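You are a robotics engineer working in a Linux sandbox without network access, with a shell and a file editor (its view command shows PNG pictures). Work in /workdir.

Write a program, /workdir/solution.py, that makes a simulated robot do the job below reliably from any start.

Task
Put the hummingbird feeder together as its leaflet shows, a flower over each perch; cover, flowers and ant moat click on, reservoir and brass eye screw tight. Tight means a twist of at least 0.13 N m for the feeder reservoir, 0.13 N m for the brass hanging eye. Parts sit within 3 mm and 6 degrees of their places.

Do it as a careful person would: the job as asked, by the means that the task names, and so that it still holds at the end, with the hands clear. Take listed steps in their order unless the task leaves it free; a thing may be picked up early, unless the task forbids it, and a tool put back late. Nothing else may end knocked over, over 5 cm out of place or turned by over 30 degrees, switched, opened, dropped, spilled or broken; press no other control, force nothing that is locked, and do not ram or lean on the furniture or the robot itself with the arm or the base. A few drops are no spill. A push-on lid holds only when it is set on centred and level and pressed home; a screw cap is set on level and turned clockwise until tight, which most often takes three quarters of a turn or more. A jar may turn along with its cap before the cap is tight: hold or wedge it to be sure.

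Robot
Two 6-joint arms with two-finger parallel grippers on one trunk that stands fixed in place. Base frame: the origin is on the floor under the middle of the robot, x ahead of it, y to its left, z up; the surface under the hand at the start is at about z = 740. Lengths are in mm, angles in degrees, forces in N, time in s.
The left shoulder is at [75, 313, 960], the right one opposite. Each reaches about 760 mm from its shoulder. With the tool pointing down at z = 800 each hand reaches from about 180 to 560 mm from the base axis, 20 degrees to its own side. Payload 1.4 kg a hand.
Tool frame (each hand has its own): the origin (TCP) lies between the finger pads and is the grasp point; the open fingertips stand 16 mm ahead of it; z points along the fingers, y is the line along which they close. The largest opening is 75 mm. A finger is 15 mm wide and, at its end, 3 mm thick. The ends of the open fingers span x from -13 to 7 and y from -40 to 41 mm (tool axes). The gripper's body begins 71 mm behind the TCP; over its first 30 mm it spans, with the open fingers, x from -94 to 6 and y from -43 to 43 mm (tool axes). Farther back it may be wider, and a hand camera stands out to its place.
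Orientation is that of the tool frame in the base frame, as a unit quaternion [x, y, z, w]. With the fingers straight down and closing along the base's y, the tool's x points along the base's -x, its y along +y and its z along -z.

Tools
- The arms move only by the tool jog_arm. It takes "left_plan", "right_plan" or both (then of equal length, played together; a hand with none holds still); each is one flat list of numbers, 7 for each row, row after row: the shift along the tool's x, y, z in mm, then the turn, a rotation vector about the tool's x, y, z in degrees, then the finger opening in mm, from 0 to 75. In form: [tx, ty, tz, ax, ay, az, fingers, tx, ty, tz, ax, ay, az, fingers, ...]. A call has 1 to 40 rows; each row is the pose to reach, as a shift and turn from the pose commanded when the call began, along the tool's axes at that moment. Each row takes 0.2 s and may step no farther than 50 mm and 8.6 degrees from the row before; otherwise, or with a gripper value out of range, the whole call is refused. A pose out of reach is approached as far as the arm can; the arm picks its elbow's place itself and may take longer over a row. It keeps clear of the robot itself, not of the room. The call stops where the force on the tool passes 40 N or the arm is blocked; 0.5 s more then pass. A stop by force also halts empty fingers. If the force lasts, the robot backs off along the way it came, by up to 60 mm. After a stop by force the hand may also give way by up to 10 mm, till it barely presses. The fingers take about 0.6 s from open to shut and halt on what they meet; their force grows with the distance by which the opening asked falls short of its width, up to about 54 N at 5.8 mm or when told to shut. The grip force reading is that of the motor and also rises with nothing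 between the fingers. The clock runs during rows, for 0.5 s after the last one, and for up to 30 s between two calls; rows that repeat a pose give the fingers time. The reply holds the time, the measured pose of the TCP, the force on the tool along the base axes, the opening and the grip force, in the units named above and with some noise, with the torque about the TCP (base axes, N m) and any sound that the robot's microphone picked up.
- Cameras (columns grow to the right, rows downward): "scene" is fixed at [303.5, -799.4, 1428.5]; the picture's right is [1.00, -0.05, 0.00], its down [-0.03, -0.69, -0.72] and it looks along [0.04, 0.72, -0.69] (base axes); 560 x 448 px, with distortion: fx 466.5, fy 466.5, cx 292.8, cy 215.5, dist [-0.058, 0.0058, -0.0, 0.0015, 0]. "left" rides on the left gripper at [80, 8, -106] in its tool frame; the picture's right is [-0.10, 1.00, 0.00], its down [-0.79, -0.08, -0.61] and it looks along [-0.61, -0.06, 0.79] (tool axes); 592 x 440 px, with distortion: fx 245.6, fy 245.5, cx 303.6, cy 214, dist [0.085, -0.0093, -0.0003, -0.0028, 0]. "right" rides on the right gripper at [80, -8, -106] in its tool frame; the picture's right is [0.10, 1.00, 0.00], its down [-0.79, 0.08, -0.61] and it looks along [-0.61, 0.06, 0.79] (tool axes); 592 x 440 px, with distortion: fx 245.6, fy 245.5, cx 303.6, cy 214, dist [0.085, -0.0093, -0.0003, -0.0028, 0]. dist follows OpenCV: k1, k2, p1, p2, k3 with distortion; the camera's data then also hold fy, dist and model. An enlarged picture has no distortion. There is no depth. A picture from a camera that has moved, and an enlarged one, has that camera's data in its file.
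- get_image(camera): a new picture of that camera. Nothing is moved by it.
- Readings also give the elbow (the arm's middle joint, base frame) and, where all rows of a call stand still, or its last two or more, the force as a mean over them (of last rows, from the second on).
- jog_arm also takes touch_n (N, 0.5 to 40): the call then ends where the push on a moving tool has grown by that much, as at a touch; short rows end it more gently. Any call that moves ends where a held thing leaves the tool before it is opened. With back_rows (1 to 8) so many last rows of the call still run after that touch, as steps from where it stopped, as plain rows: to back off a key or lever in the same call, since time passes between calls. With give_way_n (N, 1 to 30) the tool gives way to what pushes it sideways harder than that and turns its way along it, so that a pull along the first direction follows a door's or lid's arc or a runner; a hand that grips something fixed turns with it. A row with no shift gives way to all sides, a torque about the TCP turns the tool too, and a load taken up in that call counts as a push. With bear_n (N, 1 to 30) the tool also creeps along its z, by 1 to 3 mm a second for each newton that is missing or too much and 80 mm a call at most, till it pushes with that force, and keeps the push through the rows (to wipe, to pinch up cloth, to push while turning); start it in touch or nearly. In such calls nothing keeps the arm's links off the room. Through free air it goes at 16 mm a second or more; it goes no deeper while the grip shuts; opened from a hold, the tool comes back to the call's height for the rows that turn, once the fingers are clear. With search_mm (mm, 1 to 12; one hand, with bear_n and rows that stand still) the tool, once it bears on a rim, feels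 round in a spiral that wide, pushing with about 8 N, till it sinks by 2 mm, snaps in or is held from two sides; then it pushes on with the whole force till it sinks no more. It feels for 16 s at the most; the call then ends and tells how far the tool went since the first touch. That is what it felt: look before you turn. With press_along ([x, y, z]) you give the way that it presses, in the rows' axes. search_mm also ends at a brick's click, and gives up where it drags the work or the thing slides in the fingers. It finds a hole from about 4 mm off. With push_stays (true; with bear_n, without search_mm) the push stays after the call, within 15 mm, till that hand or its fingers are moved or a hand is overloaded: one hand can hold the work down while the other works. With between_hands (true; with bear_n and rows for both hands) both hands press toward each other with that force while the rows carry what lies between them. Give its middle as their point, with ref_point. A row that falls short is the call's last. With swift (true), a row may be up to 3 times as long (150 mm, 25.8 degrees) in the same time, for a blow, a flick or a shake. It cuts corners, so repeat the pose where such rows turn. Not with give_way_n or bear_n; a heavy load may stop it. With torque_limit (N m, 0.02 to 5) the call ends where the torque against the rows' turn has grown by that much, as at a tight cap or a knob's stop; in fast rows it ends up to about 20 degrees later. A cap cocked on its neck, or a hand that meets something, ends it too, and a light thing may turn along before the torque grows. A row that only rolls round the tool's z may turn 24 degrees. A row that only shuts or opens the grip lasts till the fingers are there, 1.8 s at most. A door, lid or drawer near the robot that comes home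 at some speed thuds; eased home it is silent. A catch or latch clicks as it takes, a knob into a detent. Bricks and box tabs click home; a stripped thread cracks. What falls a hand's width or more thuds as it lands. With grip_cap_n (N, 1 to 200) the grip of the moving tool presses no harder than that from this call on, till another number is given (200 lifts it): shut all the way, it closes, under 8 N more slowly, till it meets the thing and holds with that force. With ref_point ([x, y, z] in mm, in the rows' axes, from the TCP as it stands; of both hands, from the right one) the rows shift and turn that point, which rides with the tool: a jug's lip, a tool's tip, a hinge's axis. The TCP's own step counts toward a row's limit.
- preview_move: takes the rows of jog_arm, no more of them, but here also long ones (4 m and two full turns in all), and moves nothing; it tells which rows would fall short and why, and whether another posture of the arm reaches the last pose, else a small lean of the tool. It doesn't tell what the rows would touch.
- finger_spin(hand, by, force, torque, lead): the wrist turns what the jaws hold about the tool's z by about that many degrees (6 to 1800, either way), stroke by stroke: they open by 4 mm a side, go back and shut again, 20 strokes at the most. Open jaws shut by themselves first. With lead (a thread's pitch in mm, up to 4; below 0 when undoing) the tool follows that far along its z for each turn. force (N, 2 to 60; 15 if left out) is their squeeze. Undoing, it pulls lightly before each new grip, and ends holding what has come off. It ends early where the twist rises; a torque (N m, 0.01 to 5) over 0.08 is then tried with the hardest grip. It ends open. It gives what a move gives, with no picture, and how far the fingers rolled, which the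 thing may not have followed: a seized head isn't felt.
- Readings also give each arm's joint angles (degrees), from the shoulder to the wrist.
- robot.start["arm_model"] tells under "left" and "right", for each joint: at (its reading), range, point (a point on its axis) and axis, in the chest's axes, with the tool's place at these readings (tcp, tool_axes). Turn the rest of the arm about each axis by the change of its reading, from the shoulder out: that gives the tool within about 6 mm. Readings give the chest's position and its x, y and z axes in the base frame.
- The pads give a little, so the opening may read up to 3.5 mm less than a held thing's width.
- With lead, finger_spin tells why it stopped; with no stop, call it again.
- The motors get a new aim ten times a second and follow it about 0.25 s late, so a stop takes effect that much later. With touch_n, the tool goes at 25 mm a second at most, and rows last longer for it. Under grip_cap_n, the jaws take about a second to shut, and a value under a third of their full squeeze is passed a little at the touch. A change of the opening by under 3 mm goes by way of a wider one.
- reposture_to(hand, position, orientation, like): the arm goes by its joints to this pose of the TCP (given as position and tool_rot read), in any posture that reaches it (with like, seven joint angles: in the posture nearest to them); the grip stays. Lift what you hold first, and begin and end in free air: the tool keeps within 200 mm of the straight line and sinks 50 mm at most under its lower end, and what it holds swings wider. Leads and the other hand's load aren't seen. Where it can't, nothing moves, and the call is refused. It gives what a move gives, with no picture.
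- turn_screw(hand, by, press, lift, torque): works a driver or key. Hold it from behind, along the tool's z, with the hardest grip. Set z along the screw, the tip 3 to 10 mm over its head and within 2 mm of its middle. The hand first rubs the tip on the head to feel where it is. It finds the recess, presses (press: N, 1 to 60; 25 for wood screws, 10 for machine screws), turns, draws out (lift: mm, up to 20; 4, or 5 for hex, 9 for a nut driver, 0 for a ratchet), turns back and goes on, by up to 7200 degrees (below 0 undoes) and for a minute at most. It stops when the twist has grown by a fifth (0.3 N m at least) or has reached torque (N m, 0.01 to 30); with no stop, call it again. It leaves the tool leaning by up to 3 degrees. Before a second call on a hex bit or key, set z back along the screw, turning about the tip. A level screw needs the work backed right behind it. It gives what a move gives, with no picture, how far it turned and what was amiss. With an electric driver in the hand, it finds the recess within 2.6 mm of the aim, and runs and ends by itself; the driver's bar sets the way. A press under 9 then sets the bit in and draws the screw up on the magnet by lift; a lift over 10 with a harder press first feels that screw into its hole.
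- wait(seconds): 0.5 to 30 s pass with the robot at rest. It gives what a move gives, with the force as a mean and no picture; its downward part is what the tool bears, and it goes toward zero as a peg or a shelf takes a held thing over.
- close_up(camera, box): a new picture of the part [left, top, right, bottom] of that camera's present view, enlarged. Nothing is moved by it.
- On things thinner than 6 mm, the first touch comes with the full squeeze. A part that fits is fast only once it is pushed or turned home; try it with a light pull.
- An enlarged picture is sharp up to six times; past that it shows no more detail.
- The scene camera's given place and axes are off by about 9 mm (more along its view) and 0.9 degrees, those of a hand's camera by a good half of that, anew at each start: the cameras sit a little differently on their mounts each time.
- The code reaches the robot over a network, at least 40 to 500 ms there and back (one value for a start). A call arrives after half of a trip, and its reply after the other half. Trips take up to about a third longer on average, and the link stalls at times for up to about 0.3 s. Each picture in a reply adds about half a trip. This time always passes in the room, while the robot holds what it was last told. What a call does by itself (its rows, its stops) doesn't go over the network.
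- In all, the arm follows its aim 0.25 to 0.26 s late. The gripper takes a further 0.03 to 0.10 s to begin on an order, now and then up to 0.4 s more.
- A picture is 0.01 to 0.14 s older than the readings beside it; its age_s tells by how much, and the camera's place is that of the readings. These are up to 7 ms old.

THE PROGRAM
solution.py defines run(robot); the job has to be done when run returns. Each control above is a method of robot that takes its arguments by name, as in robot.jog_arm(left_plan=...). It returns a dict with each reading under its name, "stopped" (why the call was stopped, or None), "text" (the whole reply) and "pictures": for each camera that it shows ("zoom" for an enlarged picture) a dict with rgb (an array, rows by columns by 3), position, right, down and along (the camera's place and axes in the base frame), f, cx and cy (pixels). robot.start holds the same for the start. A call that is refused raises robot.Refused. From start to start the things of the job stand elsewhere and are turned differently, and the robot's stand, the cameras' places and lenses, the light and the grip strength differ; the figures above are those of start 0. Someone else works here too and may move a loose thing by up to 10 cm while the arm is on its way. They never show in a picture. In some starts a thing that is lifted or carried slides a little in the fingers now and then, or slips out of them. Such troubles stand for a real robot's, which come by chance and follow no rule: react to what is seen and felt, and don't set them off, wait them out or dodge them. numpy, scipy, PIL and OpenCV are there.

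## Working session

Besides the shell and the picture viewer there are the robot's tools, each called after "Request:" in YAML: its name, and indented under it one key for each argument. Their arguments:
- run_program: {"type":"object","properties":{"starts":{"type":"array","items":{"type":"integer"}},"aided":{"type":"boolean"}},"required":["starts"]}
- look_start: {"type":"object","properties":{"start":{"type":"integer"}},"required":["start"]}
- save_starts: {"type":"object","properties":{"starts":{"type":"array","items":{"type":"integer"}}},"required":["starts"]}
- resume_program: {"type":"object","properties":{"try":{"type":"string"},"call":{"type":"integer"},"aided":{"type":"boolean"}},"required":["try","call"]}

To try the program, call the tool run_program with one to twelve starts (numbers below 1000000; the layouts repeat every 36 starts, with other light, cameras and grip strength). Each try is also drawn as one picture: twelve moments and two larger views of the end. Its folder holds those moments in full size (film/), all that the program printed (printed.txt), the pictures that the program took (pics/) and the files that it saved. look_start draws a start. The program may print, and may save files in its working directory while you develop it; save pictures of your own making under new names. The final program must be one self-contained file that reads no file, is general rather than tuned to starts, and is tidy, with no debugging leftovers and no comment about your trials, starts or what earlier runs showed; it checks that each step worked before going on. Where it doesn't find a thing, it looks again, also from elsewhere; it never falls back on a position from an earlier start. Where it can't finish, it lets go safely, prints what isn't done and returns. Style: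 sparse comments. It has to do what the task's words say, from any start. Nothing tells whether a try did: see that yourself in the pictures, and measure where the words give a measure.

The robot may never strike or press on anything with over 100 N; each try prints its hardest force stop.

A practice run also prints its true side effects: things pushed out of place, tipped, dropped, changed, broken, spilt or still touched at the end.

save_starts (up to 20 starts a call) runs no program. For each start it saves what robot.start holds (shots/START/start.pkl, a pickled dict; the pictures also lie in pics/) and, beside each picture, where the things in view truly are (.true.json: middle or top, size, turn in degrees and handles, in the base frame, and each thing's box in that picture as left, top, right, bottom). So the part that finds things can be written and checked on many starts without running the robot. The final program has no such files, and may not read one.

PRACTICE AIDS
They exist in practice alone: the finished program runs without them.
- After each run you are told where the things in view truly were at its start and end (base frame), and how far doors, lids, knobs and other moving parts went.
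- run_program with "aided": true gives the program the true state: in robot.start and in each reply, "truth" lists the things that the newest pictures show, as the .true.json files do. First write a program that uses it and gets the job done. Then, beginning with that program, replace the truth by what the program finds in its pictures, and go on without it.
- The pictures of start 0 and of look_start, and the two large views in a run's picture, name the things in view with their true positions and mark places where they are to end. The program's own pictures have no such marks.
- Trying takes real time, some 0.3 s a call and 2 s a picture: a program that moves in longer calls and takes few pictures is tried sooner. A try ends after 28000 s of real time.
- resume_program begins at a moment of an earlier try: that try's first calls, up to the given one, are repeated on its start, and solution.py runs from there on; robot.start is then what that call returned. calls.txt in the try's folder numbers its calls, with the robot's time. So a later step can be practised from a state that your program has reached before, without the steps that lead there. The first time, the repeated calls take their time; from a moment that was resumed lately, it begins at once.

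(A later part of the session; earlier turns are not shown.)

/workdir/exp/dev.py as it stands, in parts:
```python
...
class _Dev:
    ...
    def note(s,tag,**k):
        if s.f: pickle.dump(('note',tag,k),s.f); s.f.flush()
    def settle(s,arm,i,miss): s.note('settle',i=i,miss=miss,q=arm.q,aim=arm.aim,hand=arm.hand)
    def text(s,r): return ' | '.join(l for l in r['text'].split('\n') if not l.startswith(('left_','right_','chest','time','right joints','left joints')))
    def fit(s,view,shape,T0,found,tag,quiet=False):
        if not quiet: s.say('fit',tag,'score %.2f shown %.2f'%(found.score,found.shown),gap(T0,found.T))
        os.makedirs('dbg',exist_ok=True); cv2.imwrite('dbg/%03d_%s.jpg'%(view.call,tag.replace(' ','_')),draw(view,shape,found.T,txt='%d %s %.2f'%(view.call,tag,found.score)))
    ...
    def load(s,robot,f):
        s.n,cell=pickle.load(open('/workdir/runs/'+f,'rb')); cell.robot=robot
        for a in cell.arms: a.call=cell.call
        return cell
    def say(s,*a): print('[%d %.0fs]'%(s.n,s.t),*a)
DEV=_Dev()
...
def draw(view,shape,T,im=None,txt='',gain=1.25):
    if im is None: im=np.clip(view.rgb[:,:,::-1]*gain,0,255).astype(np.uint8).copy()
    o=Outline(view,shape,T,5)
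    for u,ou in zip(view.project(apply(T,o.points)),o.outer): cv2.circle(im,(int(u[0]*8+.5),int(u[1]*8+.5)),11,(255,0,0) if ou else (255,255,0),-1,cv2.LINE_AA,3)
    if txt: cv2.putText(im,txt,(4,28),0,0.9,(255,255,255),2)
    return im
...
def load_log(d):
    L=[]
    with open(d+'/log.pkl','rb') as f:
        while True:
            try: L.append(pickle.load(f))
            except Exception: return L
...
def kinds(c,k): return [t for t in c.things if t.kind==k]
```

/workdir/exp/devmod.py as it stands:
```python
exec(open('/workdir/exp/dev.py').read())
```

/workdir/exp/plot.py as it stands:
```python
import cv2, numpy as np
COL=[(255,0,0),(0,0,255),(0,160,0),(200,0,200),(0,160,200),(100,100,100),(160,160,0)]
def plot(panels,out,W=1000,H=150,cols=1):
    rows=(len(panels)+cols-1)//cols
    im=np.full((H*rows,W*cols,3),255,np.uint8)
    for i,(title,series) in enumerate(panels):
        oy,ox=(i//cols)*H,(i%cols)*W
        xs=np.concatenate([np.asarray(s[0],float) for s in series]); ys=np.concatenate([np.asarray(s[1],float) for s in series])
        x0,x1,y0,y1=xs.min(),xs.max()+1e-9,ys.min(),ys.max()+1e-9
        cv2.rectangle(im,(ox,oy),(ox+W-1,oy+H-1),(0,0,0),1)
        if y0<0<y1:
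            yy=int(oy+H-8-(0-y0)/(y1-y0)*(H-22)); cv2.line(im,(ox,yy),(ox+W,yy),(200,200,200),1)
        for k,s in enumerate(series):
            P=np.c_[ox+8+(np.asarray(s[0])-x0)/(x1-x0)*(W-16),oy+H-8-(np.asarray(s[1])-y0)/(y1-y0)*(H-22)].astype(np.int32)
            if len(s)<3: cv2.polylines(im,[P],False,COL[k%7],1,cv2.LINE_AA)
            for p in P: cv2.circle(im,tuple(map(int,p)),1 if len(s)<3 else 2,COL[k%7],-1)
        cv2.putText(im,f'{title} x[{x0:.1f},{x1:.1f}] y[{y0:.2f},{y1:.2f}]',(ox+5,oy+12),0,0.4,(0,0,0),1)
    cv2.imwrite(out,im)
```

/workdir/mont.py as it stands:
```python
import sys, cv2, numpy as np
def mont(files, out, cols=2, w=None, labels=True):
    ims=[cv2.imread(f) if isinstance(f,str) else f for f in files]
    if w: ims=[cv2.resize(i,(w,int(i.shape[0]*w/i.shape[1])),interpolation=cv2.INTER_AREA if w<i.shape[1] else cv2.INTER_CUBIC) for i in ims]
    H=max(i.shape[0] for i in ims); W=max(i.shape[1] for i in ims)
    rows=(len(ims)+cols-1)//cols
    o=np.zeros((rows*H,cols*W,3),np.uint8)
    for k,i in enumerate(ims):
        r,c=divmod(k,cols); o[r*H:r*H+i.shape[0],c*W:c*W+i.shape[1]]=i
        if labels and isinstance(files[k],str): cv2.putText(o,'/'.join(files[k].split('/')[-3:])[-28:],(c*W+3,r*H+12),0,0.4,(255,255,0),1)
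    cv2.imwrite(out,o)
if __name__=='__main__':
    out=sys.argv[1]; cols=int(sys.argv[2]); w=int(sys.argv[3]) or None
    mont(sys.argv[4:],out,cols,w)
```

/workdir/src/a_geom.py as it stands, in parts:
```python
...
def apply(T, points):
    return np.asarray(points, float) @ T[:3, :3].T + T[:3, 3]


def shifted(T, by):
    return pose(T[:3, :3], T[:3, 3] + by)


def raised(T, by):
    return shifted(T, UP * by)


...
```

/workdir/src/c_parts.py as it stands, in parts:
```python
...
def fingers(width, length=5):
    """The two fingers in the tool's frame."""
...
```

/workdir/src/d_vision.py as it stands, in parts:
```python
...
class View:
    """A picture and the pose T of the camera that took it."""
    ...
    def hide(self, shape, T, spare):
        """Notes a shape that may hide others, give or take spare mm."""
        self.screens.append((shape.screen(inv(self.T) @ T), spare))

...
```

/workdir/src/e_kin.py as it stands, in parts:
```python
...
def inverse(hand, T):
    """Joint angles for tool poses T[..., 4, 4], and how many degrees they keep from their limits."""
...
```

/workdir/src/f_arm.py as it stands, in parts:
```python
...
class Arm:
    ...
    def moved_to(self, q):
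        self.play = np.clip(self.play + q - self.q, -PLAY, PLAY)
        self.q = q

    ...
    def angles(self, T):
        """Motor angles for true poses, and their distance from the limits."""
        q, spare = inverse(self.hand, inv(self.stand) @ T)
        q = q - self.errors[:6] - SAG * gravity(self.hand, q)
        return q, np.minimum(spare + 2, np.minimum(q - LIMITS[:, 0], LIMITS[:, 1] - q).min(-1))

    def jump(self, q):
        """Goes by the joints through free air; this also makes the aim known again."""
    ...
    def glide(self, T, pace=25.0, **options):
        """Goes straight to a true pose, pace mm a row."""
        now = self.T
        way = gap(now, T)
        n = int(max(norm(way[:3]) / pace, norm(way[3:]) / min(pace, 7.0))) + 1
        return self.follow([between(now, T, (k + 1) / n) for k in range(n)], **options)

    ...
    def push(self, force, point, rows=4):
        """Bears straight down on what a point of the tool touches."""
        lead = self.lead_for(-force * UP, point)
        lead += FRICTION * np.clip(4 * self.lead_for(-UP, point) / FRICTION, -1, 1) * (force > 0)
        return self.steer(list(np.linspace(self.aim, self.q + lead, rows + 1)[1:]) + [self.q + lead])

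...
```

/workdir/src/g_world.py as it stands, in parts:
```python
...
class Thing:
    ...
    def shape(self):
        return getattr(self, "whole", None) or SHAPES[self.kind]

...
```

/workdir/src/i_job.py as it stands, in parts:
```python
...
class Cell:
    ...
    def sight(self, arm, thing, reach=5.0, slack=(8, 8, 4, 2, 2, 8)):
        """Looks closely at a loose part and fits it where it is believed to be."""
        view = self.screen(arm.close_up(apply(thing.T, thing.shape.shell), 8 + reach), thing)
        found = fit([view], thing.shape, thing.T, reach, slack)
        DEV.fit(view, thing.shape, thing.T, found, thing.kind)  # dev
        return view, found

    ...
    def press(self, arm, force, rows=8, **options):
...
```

View /workdir/tmp/m.png

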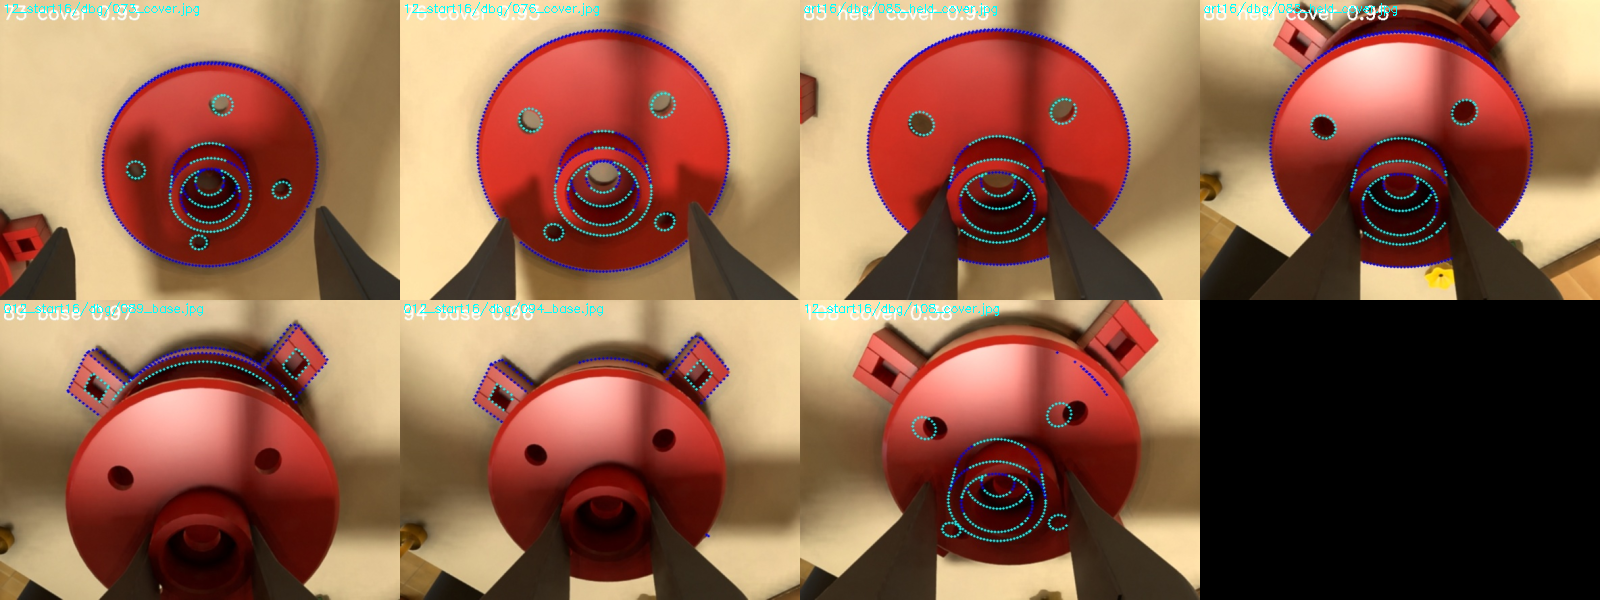

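```bash
cd /workdir; ls runs/014_start16/pics | grep png | tr '\n' ' '; python3 mont.py tmp/m.png 3 530 runs/014_start16/dbg/1{19,23,29,35,41}*.jpg $(ls runs/014_start16/pics/*left.png | tail -1)
```

```text
128_zoom.png 131_zoom.png 135_zoom.png 143_zoom.png 147_zoom.png 148_zoom.png 154_zoom.png 161_zoom.png 168_zoom.png 173_zoom.png 177_left.png 
```

View /workdir/tmp/m.png

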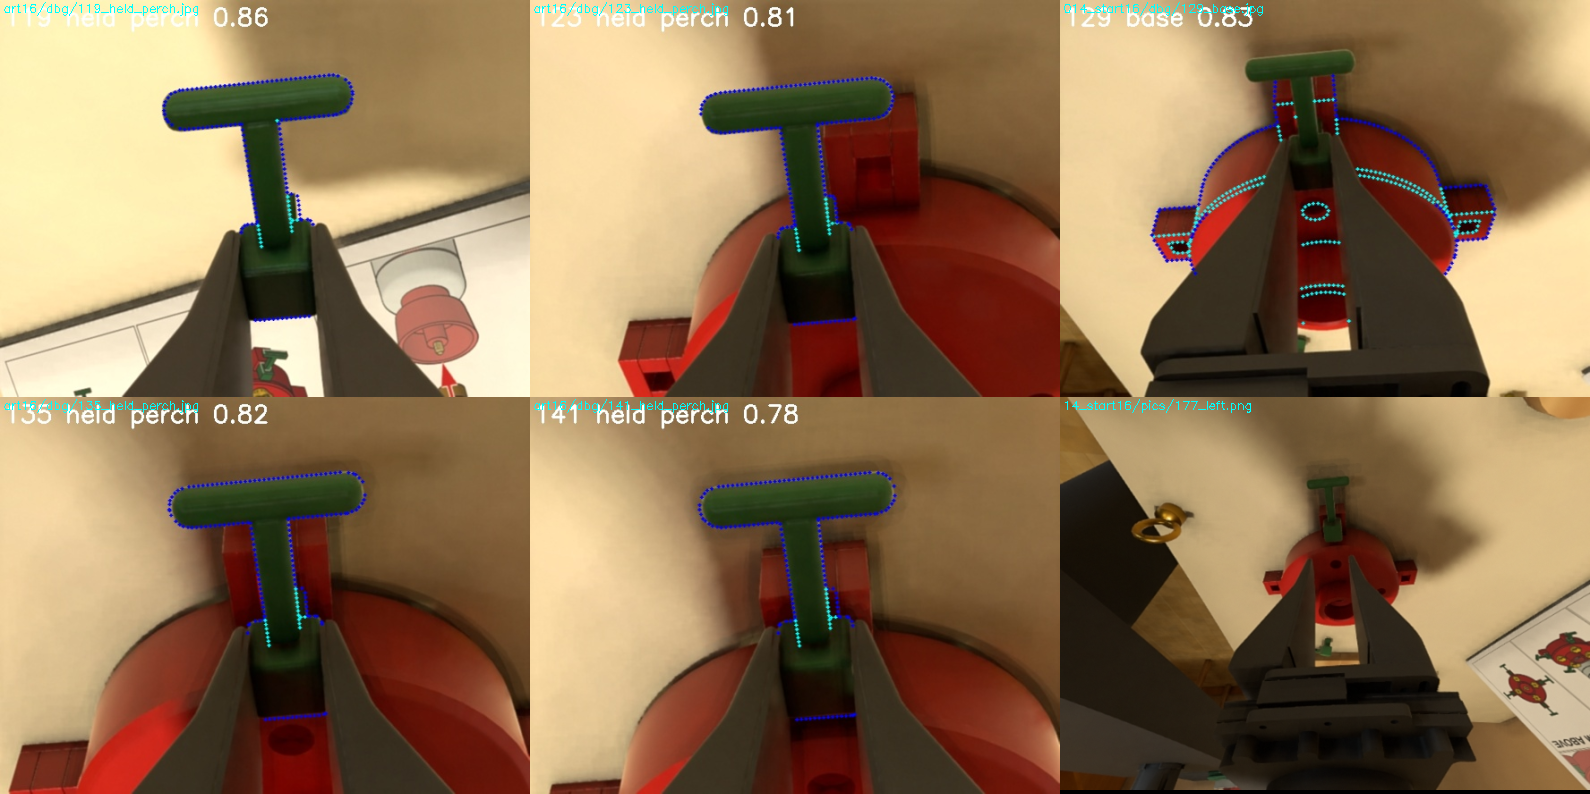

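```bash
cd /workdir; cat > solution.py <<'E'
import sys; sys.path.insert(0,'/workdir/exp')
from devmod import *
@guarded
def run(robot):
    c=DEV.load(robot,'014_start16/state_135.pkl'); L,R=c.arms; arm=L
    base,perch=kinds(c,'base')[0],arm.load
    goal=shifted(c.goal,(-2.4,1.7,2.4)); tip=apply(perch.pose,(0,0,-11.5)); H=inv(perch.pose)
    for off in [(0,0),(1.2,0),(0,-1.2),(-2,0),(0,2),(2,2),(-3,-1),(1,-3.5)]:
        arm.glide(raised(goal,22)@H,6,rest=1)
        arm.jump(arm.angles(raised(goal,30)@H)[0])
        v,f=c.sight(arm,base); c.note(v,base,f)
        at=shifted(goal,(*off,15))@H
        arm.glide(at,5,rest=1); arm.settle(at,0.5,tip)
        DEV.say('== hover',off,gap(goal,perch.T)[:3])
        r=arm.glide(raised(at,-6),1.5,rest=1); DEV.say('down',gap(goal,perch.T)[:3],arm.force)
        r=arm.push(2,apply(arm.T,tip)); DEV.say('push',gap(goal,perch.T)[:3],arm.force)
        if gap(goal,perch.T)[2]>7:
            t=DEV.t
            c.press(arm,8,rows=2,search_mm=5); DEV.say('search',gap(goal,perch.T),DEV.t-t)
            arm.jump(arm.q); DEV.say('jump',gap(goal,perch.T),arm.force)
        else:
            r=arm.glide(goal@H,3,rest=1); DEV.say('in',gap(goal,perch.T)[:3],arm.force)
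E
sed -i "s/    def fit(s,view,shape,T0,found,tag,quiet=False):/    quiet=False\n    def fit(s,view,shape,T0,found,tag,quiet=False):/; s/if not quiet: s.say/if not (quiet or s.quiet): s.say/" exp/dev.py
```

```text
(no output)
```

Request:
resume_program:
  try: "014_start16"
  call: 135

```text
start 16: the program ran to its end; ended at 372 s after 99 calls; force stops 0; side effects: feeder perch0 is still touched; picture: runs/015_start16/film.png
truly, at the start (base frame, mm): feeder base middle [362.0, 79.0, 754.0], turned 97.0 degrees; perch middle [529.0, 115.0, 747.0], turned 142.0 degrees; perch middle [247.0, -322.0, 747.0], turned -159.0 degrees; perch middle [560.0, -436.0, 747.0], turned -37.0 degrees; perch middle [344.0, -81.0, 747.0], turned -113.0 degrees; rubber gasket middle [273.0, 432.0, 743.0], turned 176.0 degrees; feeder cover middle [323.0, 260.0, 756.0], turned 79.0 degrees; feeder flower middle [556.0, -189.0, 750.0], turned -103.0 degrees; feeder flower middle [293.0, -41.0, 750.0], turned -83.0 degrees; feeder flower middle [275.0, -141.0, 750.0], turned -54.0 degrees; feeder flower middle [310.0, -425.0, 750.0], turned -51.0 degrees; feeder reservoir middle [488.0, 355.0, 802.0], turned -74.0 degrees; ant moat middle [439.0, 434.0, 761.0], turned 172.0 degrees; brass hanging eye middle [219.0, 141.0, 761.0], turned 171.0 degrees; drying board middle [395.0, -235.0, 749.0], turned -90.0 degrees; bottle stand middle [485.0, 250.0, 748.0], turned -90.0 degrees
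truly, at the end (base frame, mm): feeder base middle [360.0, 76.0, 754.0], turned 97.0 degrees; perch middle [353.0, 157.0, 774.0], turned 97.0 degrees; perch middle [247.0, -322.0, 747.0], turned -159.0 degrees; perch middle [560.0, -436.0, 747.0], turned -37.0 degrees; perch middle [344.0, -81.0, 747.0], turned -113.0 degrees; rubber gasket middle [273.0, 432.0, 743.0], turned 176.0 degrees; feeder cover middle [360.0, 76.0, 778.0], turned -82.0 degrees; feeder flower middle [556.0, -189.0, 750.0], turned -103.0 degrees; feeder flower middle [293.0, -41.0, 750.0], turned -83.0 degrees; feeder flower middle [275.0, -141.0, 750.0], turned -54.0 degrees; feeder flower middle [310.0, -425.0, 750.0], turned -51.0 degrees; feeder reservoir middle [488.0, 355.0, 802.0], turned -74.0 degrees; ant moat middle [439.0, 434.0, 761.0], turned 172.0 degrees; brass hanging eye middle [219.0, 141.0, 761.0], turned 171.0 degrees; bottle stand middle [485.0, 250.0, 748.0], turned -90.0 degrees; drying board middle [395.0, -235.0, 749.0], turned -90.0 degrees
0.58  0.55 -0.06] [-2.3  2.4  8.2] the left tool went since the first touch: [1.2, 0.6, 0.0]
[184 253s] search [-2.67  1.76 10.01  0.85  0.72  0.12] 16.80000000000001
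[185 254s] jump [-2.56  2.08 10.27  0.96  0.72  0.13] [-0.2  1.   4.6]
[188 256s] fit base score 0.80 shown 0.64 [ 0.39  0.78  0.02 -0.31  0.06 -0.14]
[191 260s] == hover (0, 2) [-0.02  1.62 15.58]
[192 262s] down [-1.39  1.16 10.52] [-0.3 -0.6  5.3]
[193 263s] push [-1.54  1.25 10.44] [ 0.4 -0.4  6.2]
[194 280s] press 8 {'search_mm': 5} [ -2.01   5.21 -10.48  -0.54   1.24  -0.02] [-0.2  0.1  3.9] the left tool went since the first touch: [-2.4, 5.3, -10.8] | stopped in row 2 (left hand): it sank and bears again, or is held from two sides; the commanded pose is now the measured one
[194 280s] search [-3.94  6.29 -0.02 -0.7   1.39 -0.21] 17.0
[195 281s] jump [-3.83  6.24 -0.01 -0.7   1.38 -0.23] [-0.3  0.5  3.5]
[198 283s] fit base score 0.83 shown 0.62 [-2.84  2.25 -0.11  0.33  0.09  1.46]
[204 291s] == hover (2, 2) [ 2.72  1.55 14.77]
[205 292s] down [ 2.55  1.41 14.33] [-0.8 -1.1  9.6]
[206 294s] push [ 2.55  1.41 14.33] [-0.7  0.4  7.7]
[207 311s] press 8 {'search_mm': 5} [ 0.16 -1.34 -0.11 -0.03  1.15 -0.03] [-1.6  2.4  8.8] the left tool went since the first touch: [0.8, 0.3, -0.1]
[207 311s] search [ 2.36  0.06 14.23  0.24  0.99 -0.06] 16.80000000000001
[208 312s] jump [ 2.7   0.25 14.45  0.24  0.98 -0.01] [ 0.5 -0.5  4.1]
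[211 314s] fit base score 0.82 shown 0.65 [ 0.05 -0.02  0.04  0.07 -0.09 -0.02]
[217 321s] == hover (-3, -1) [-3.31 -0.8  13.6 ]
[218 322s] down [-4.69 -0.05 10.32] [-1.  -0.4  5.5]
[219 324s] push [-4.72 -0.03 10.27] [-0.8 -0.2  5.9]
[220 341s] press 8 {'search_mm': 5} [ 1.09 -0.26 -0.19  0.93  0.68 -0.  ] [-1.1  3.   7.3] the left tool went since the first touch: [1.2, 0.8, 0.0]
[220 341s] search [-3.84 -0.01 10.04  0.73  1.05  0.33] 16.80000000000001
[221 342s] jump [-3.66  0.24 10.24  0.82  1.02  0.34] [-0.5 -0.1  4. ]
[224 344s] fit base score 0.83 shown 0.63 [ 1.22 -2.81  0.08 -0.01  0.04 -0.54]
[230 351s] == hover (1, -3.5) [ 1.43 -3.62 14.53]
[231 353s] down [ 1.85 -3.57 14.24] [ 0.3 -0.1  7.5]
[232 354s] push [ 1.67 -3.46 14.14] [ 0.8 -0.3  6.7]
[233 371s] press 8 {'search_mm': 5} [ 0.39 -1.66 -0.02 -0.1   0.82 -0.37] [-1.3  1.2  9. ] the left tool went since the first touch: [0.8, 0.0, -0.1]
[233 371s] search [ 1.8  -5.16 14.13 -0.14  0.65 -0.08] 16.80000000000001
[234 372s] jump [ 2.09 -4.64 14.4  -0.12  0.69  0.02] [0.2 0.9 3.9]
[234 372s] cpu 8.488783685
```

```bash
cd /workdir; head -30 runs/015_start16/printed.txt | cut -c1-260
```

```text
[138 138s] fit base score 0.79 shown 0.63 [-0.22 -0.48  0.77  0.36  0.06 -0.04]
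[144 145s] == hover (0, 0) [-0.04 -0.04 13.45]
[145 146s] down [-1.42  0.65 10.51] [-0.1 -0.1  4.9]
[146 148s] push [-1.48  0.68 10.49] [ 0.5 -0.3  6.1]
[147 165s] press 8 {'search_mm': 5} [ -1.77   6.66 -10.6   -0.91   0.88  -0.08] [-0.4  0.5  6.1] the left tool went since the first touch: [-1.9, 6.2, -11.0] | stopped in row 2 (left hand): it sank and bears again, or is held from two sides; the commanded pose
[147 165s] search [-3.52  7.06 -0.08 -0.79  1.15  0.14] 17.099999999999994
[148 166s] jump [-3.49  7.06 -0.05 -0.78  1.15  0.11] [-0.9 -0.7  2. ]
[151 168s] fit base score 0.84 shown 0.63 [-2.08  4.77 -0.07  0.39  0.1   1.16]
[157 175s] == hover (1.2, 0) [ 1.66 -0.65 14.77]
[158 177s] down [ 1.94 -0.79 14.5 ] [-0.8  0.1  8. ]
[159 178s] push [ 1.86 -0.74 14.5 ] [-0.3  0.8  8.1]
[160 195s] press 8 {'search_mm': 5} [ 0.72 -0.57 -0.12  0.6   1.17 -0.1 ] [-1.8  3.2  7.3] the left tool went since the first touch: [0.8, 0.1, 0.1]
[160 195s] search [ 2.22 -1.13 14.37  0.32  1.02 -0.17] 16.69999999999999
[161 196s] jump [ 2.14 -1.08 14.47  0.34  1.06 -0.18] [ 0.  -1.2  4.1]
[164 198s] fit base score 0.82 shown 0.65 [ 0.06 -2.01 -0.06  0.06  0.07 -0.86]
[168 203s] == hover (0, -1.2) [-0.03 -1.04 15.78]
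[169 205s] down [ 0.29 -1.36 14.42] [-2.7  2.2  6.8]
[170 206s] push [ 0.18 -1.29 14.42] [-0.4  0.   7.2]
[171 223s] press 8 {'search_mm': 5} [ 0.2  -1.65 -0.1   0.03  0.99 -0.17] [-2.3  1.4  7.9] the left tool went since the first touch: [0.8, -0.2, -0.1]
[171 223s] search [ 0.06 -2.93 14.32 -0.16  0.77 -0.09] 16.80000000000001
[172 224s] jump [ 0.38 -2.53 14.36 -0.17  0.76 -0.09] [-0.5 -0.7  4.3]
[175 226s] fit base score 0.79 shown 0.63 [ 1.81 -1.53  0.06  0.03 -0.13 -0.6 ]
[181 233s] == hover (-2, 0) [-1.67  0.92 13.56]
[182 235s] down [-3.29  1.81 10.55] [-0.5  1.4  3.3]
[183 236s] push [-3.34  1.84 10.49] [-0.1  0.   6.2]
[184 253s] press 8 {'search_mm': 5} [ 0.83 -0.26 -0.47  0.58  0.55 -0.06] [-2.3  2.4  8.2] the left tool went since the first touch: [1.2, 0.6, 0.0]
[184 253s] search [-2.67  1.76 10.01  0.85  0.72  0.12] 16.80000000000001
[185 254s] jump [-2.56  2.08 10.27  0.96  0.72  0.13] [-0.2  1.   4.6]
[188 256s] fit base score 0.80 shown 0.64 [ 0.39  0.78  0.02 -0.31  0.06 -0.14]
[191 260s] == hover (0, 2) [-0.02  1.62 15.58]
```

```bash
cd /workdir
cat >> exp/dev.py <<'E'
def load_views(d,n0=0):
    """call number -> (View as given, log record) for a run; n0 = calls repeated before it"""
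    from PIL import Image
    files=sorted([f for f in glob.glob('/workdir/runs/'+d+'/pics/*.png') if not os.path.basename(f).startswith('000')],key=lambda f:int(os.path.basename(f).split('_')[0]))
    out={}; n=n0; i=0
    for name,k,r in load_log('/workdir/runs/'+d):
        if name=='note': continue
        n+=1
        for cam,p in r.get('pictures',{}).items():
            out[n]=(files[i],p,r); i+=1
    return out
def view_of(rec,balance=1.0):
    from PIL import Image
    return View(dict(rec[1],rgb=np.array(Image.open(rec[0]).convert('RGB'))),balance)
E
cat > exp/an10.py <<'E'
import sys; sys.path.insert(0,'/workdir/exp')
from devmod import *
from mont import mont
n,c=pickle.load(open('runs/014_start16/state_135.pkl','rb')); a=c.arms[0]; perch=a.load; base=kinds(c,'base')[0]
V=load_views('014_start16',98); print(list(V))
ims=[]
P0=perch.pose
for n in (119,123,135,141,146):
    v=view_of(V[n],a.balance); a.moved_to(inverse('left',v.T@inv(a.given_mount))[0]); v.T=a.eye
    v.hide(fingers(12.9),np.eye(4),0.8); v.hide(PALM,np.eye(4),2)
    T=P0
    for i in range(4): f=fit([v],perch.shape,T,2,(30,30,30,30,30,30)); T=f.T
    print(n,'%.2f'%f.score,gap(P0,T),'sd',np.sqrt(np.diag(np.linalg.inv(f.info))))
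    ims.append(draw(v,perch.shape,T,gain=2)[40:330,140:420])
print(P0)
mont(ims,'tmp/m.png',3,560)
E
python3 exp/an10.py
```

```text
[106, 109, 112, 119, 123, 124, 129, 135, 141, 146, 149]
119 0.91 [-2.06 -0.31  3.16  0.45 -2.32 -0.13] sd [0.29 0.1  0.42 0.38 0.39 0.21]
123 0.80 [-0.96 -0.13  1.47 -0.08 -1.14 -0.12] sd [0.29 0.09 0.54 0.34 0.36 0.19]
135 0.81 [ 0.18  0.01 -0.3   0.01  0.18  0.03] sd [0.38 0.09 0.65 0.33 0.47 0.18]
141 0.79 [-0.04  0.15 -0.08 -0.58 -0.15 -0.07] sd [0.33 0.15 0.57 0.54 0.41 0.21]
146 0.79 [-0.16  0.14  0.12 -0.58 -0.29 -0.05] sd [0.34 0.18 0.58 0.61 0.42 0.23]
[[ 0.98 -0.   -0.21  1.21]
 [-0.   -1.    0.01 -0.64]
 [-0.21 -0.01 -0.98 17.57]
 [ 0.    0.    0.    1.  ]]
```

View /workdir/tmp/m.png

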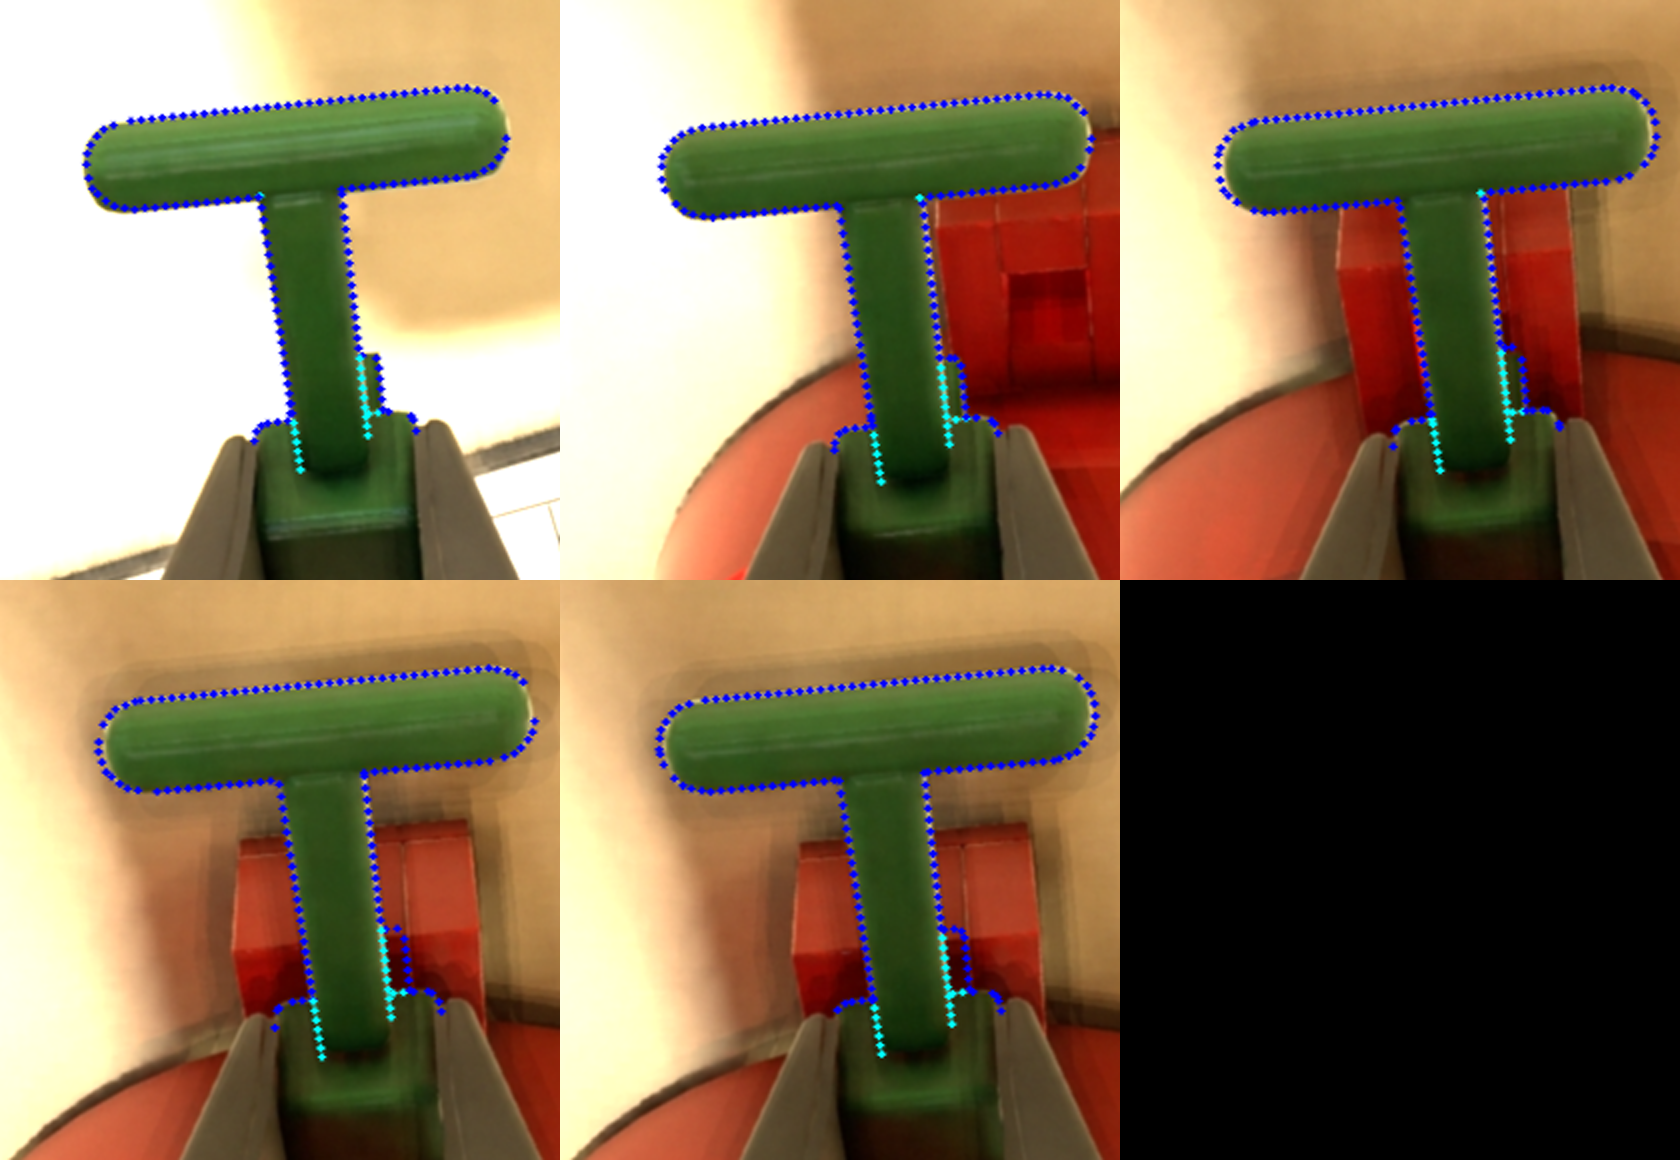

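```bash
cd /workdir; cat > exp/an11.py <<'E'
import sys; sys.path.insert(0,'/workdir/exp')
from devmod import *
from plot import plot
from PIL import Image
V=load_views('014_start16',98)
P=[]
for n,(r0,r1,c0,c1) in [(119,(107,111,170,200)),(135,(111,115,175,205)),(135,(105,109,395,425))]:
    im=np.array(Image.open(V[n][0]).convert('RGB')).astype(float)[r0:r1,c0:c1].mean(0); x=np.arange(c0,c1)
    P.append(('%d'%n,[(x,im[:,0]),(x,im[:,1]),(x,im[:,2]),(x,im@KEYS['green'][0])]))
    print(V[n][1]['f'])
plot(P,'tmp/p.png',450,330,3)
a=cv2.imread(V[135][0])[70:150,170:260]; b=cv2.imread(V[119][0])[70:150,170:260]
m=cv2.resize(np.hstack([a,b]),None,fx=7.5,fy=7.5,interpolation=cv2.INTER_NEAREST); p=cv2.imread('tmp/p.png')
cv2.imwrite('tmp/p.png',np.vstack([p,m[:,:p.shape[1]]]))
E
python3 exp/an11.py
```

```text
850.4
850.4
850.4
```

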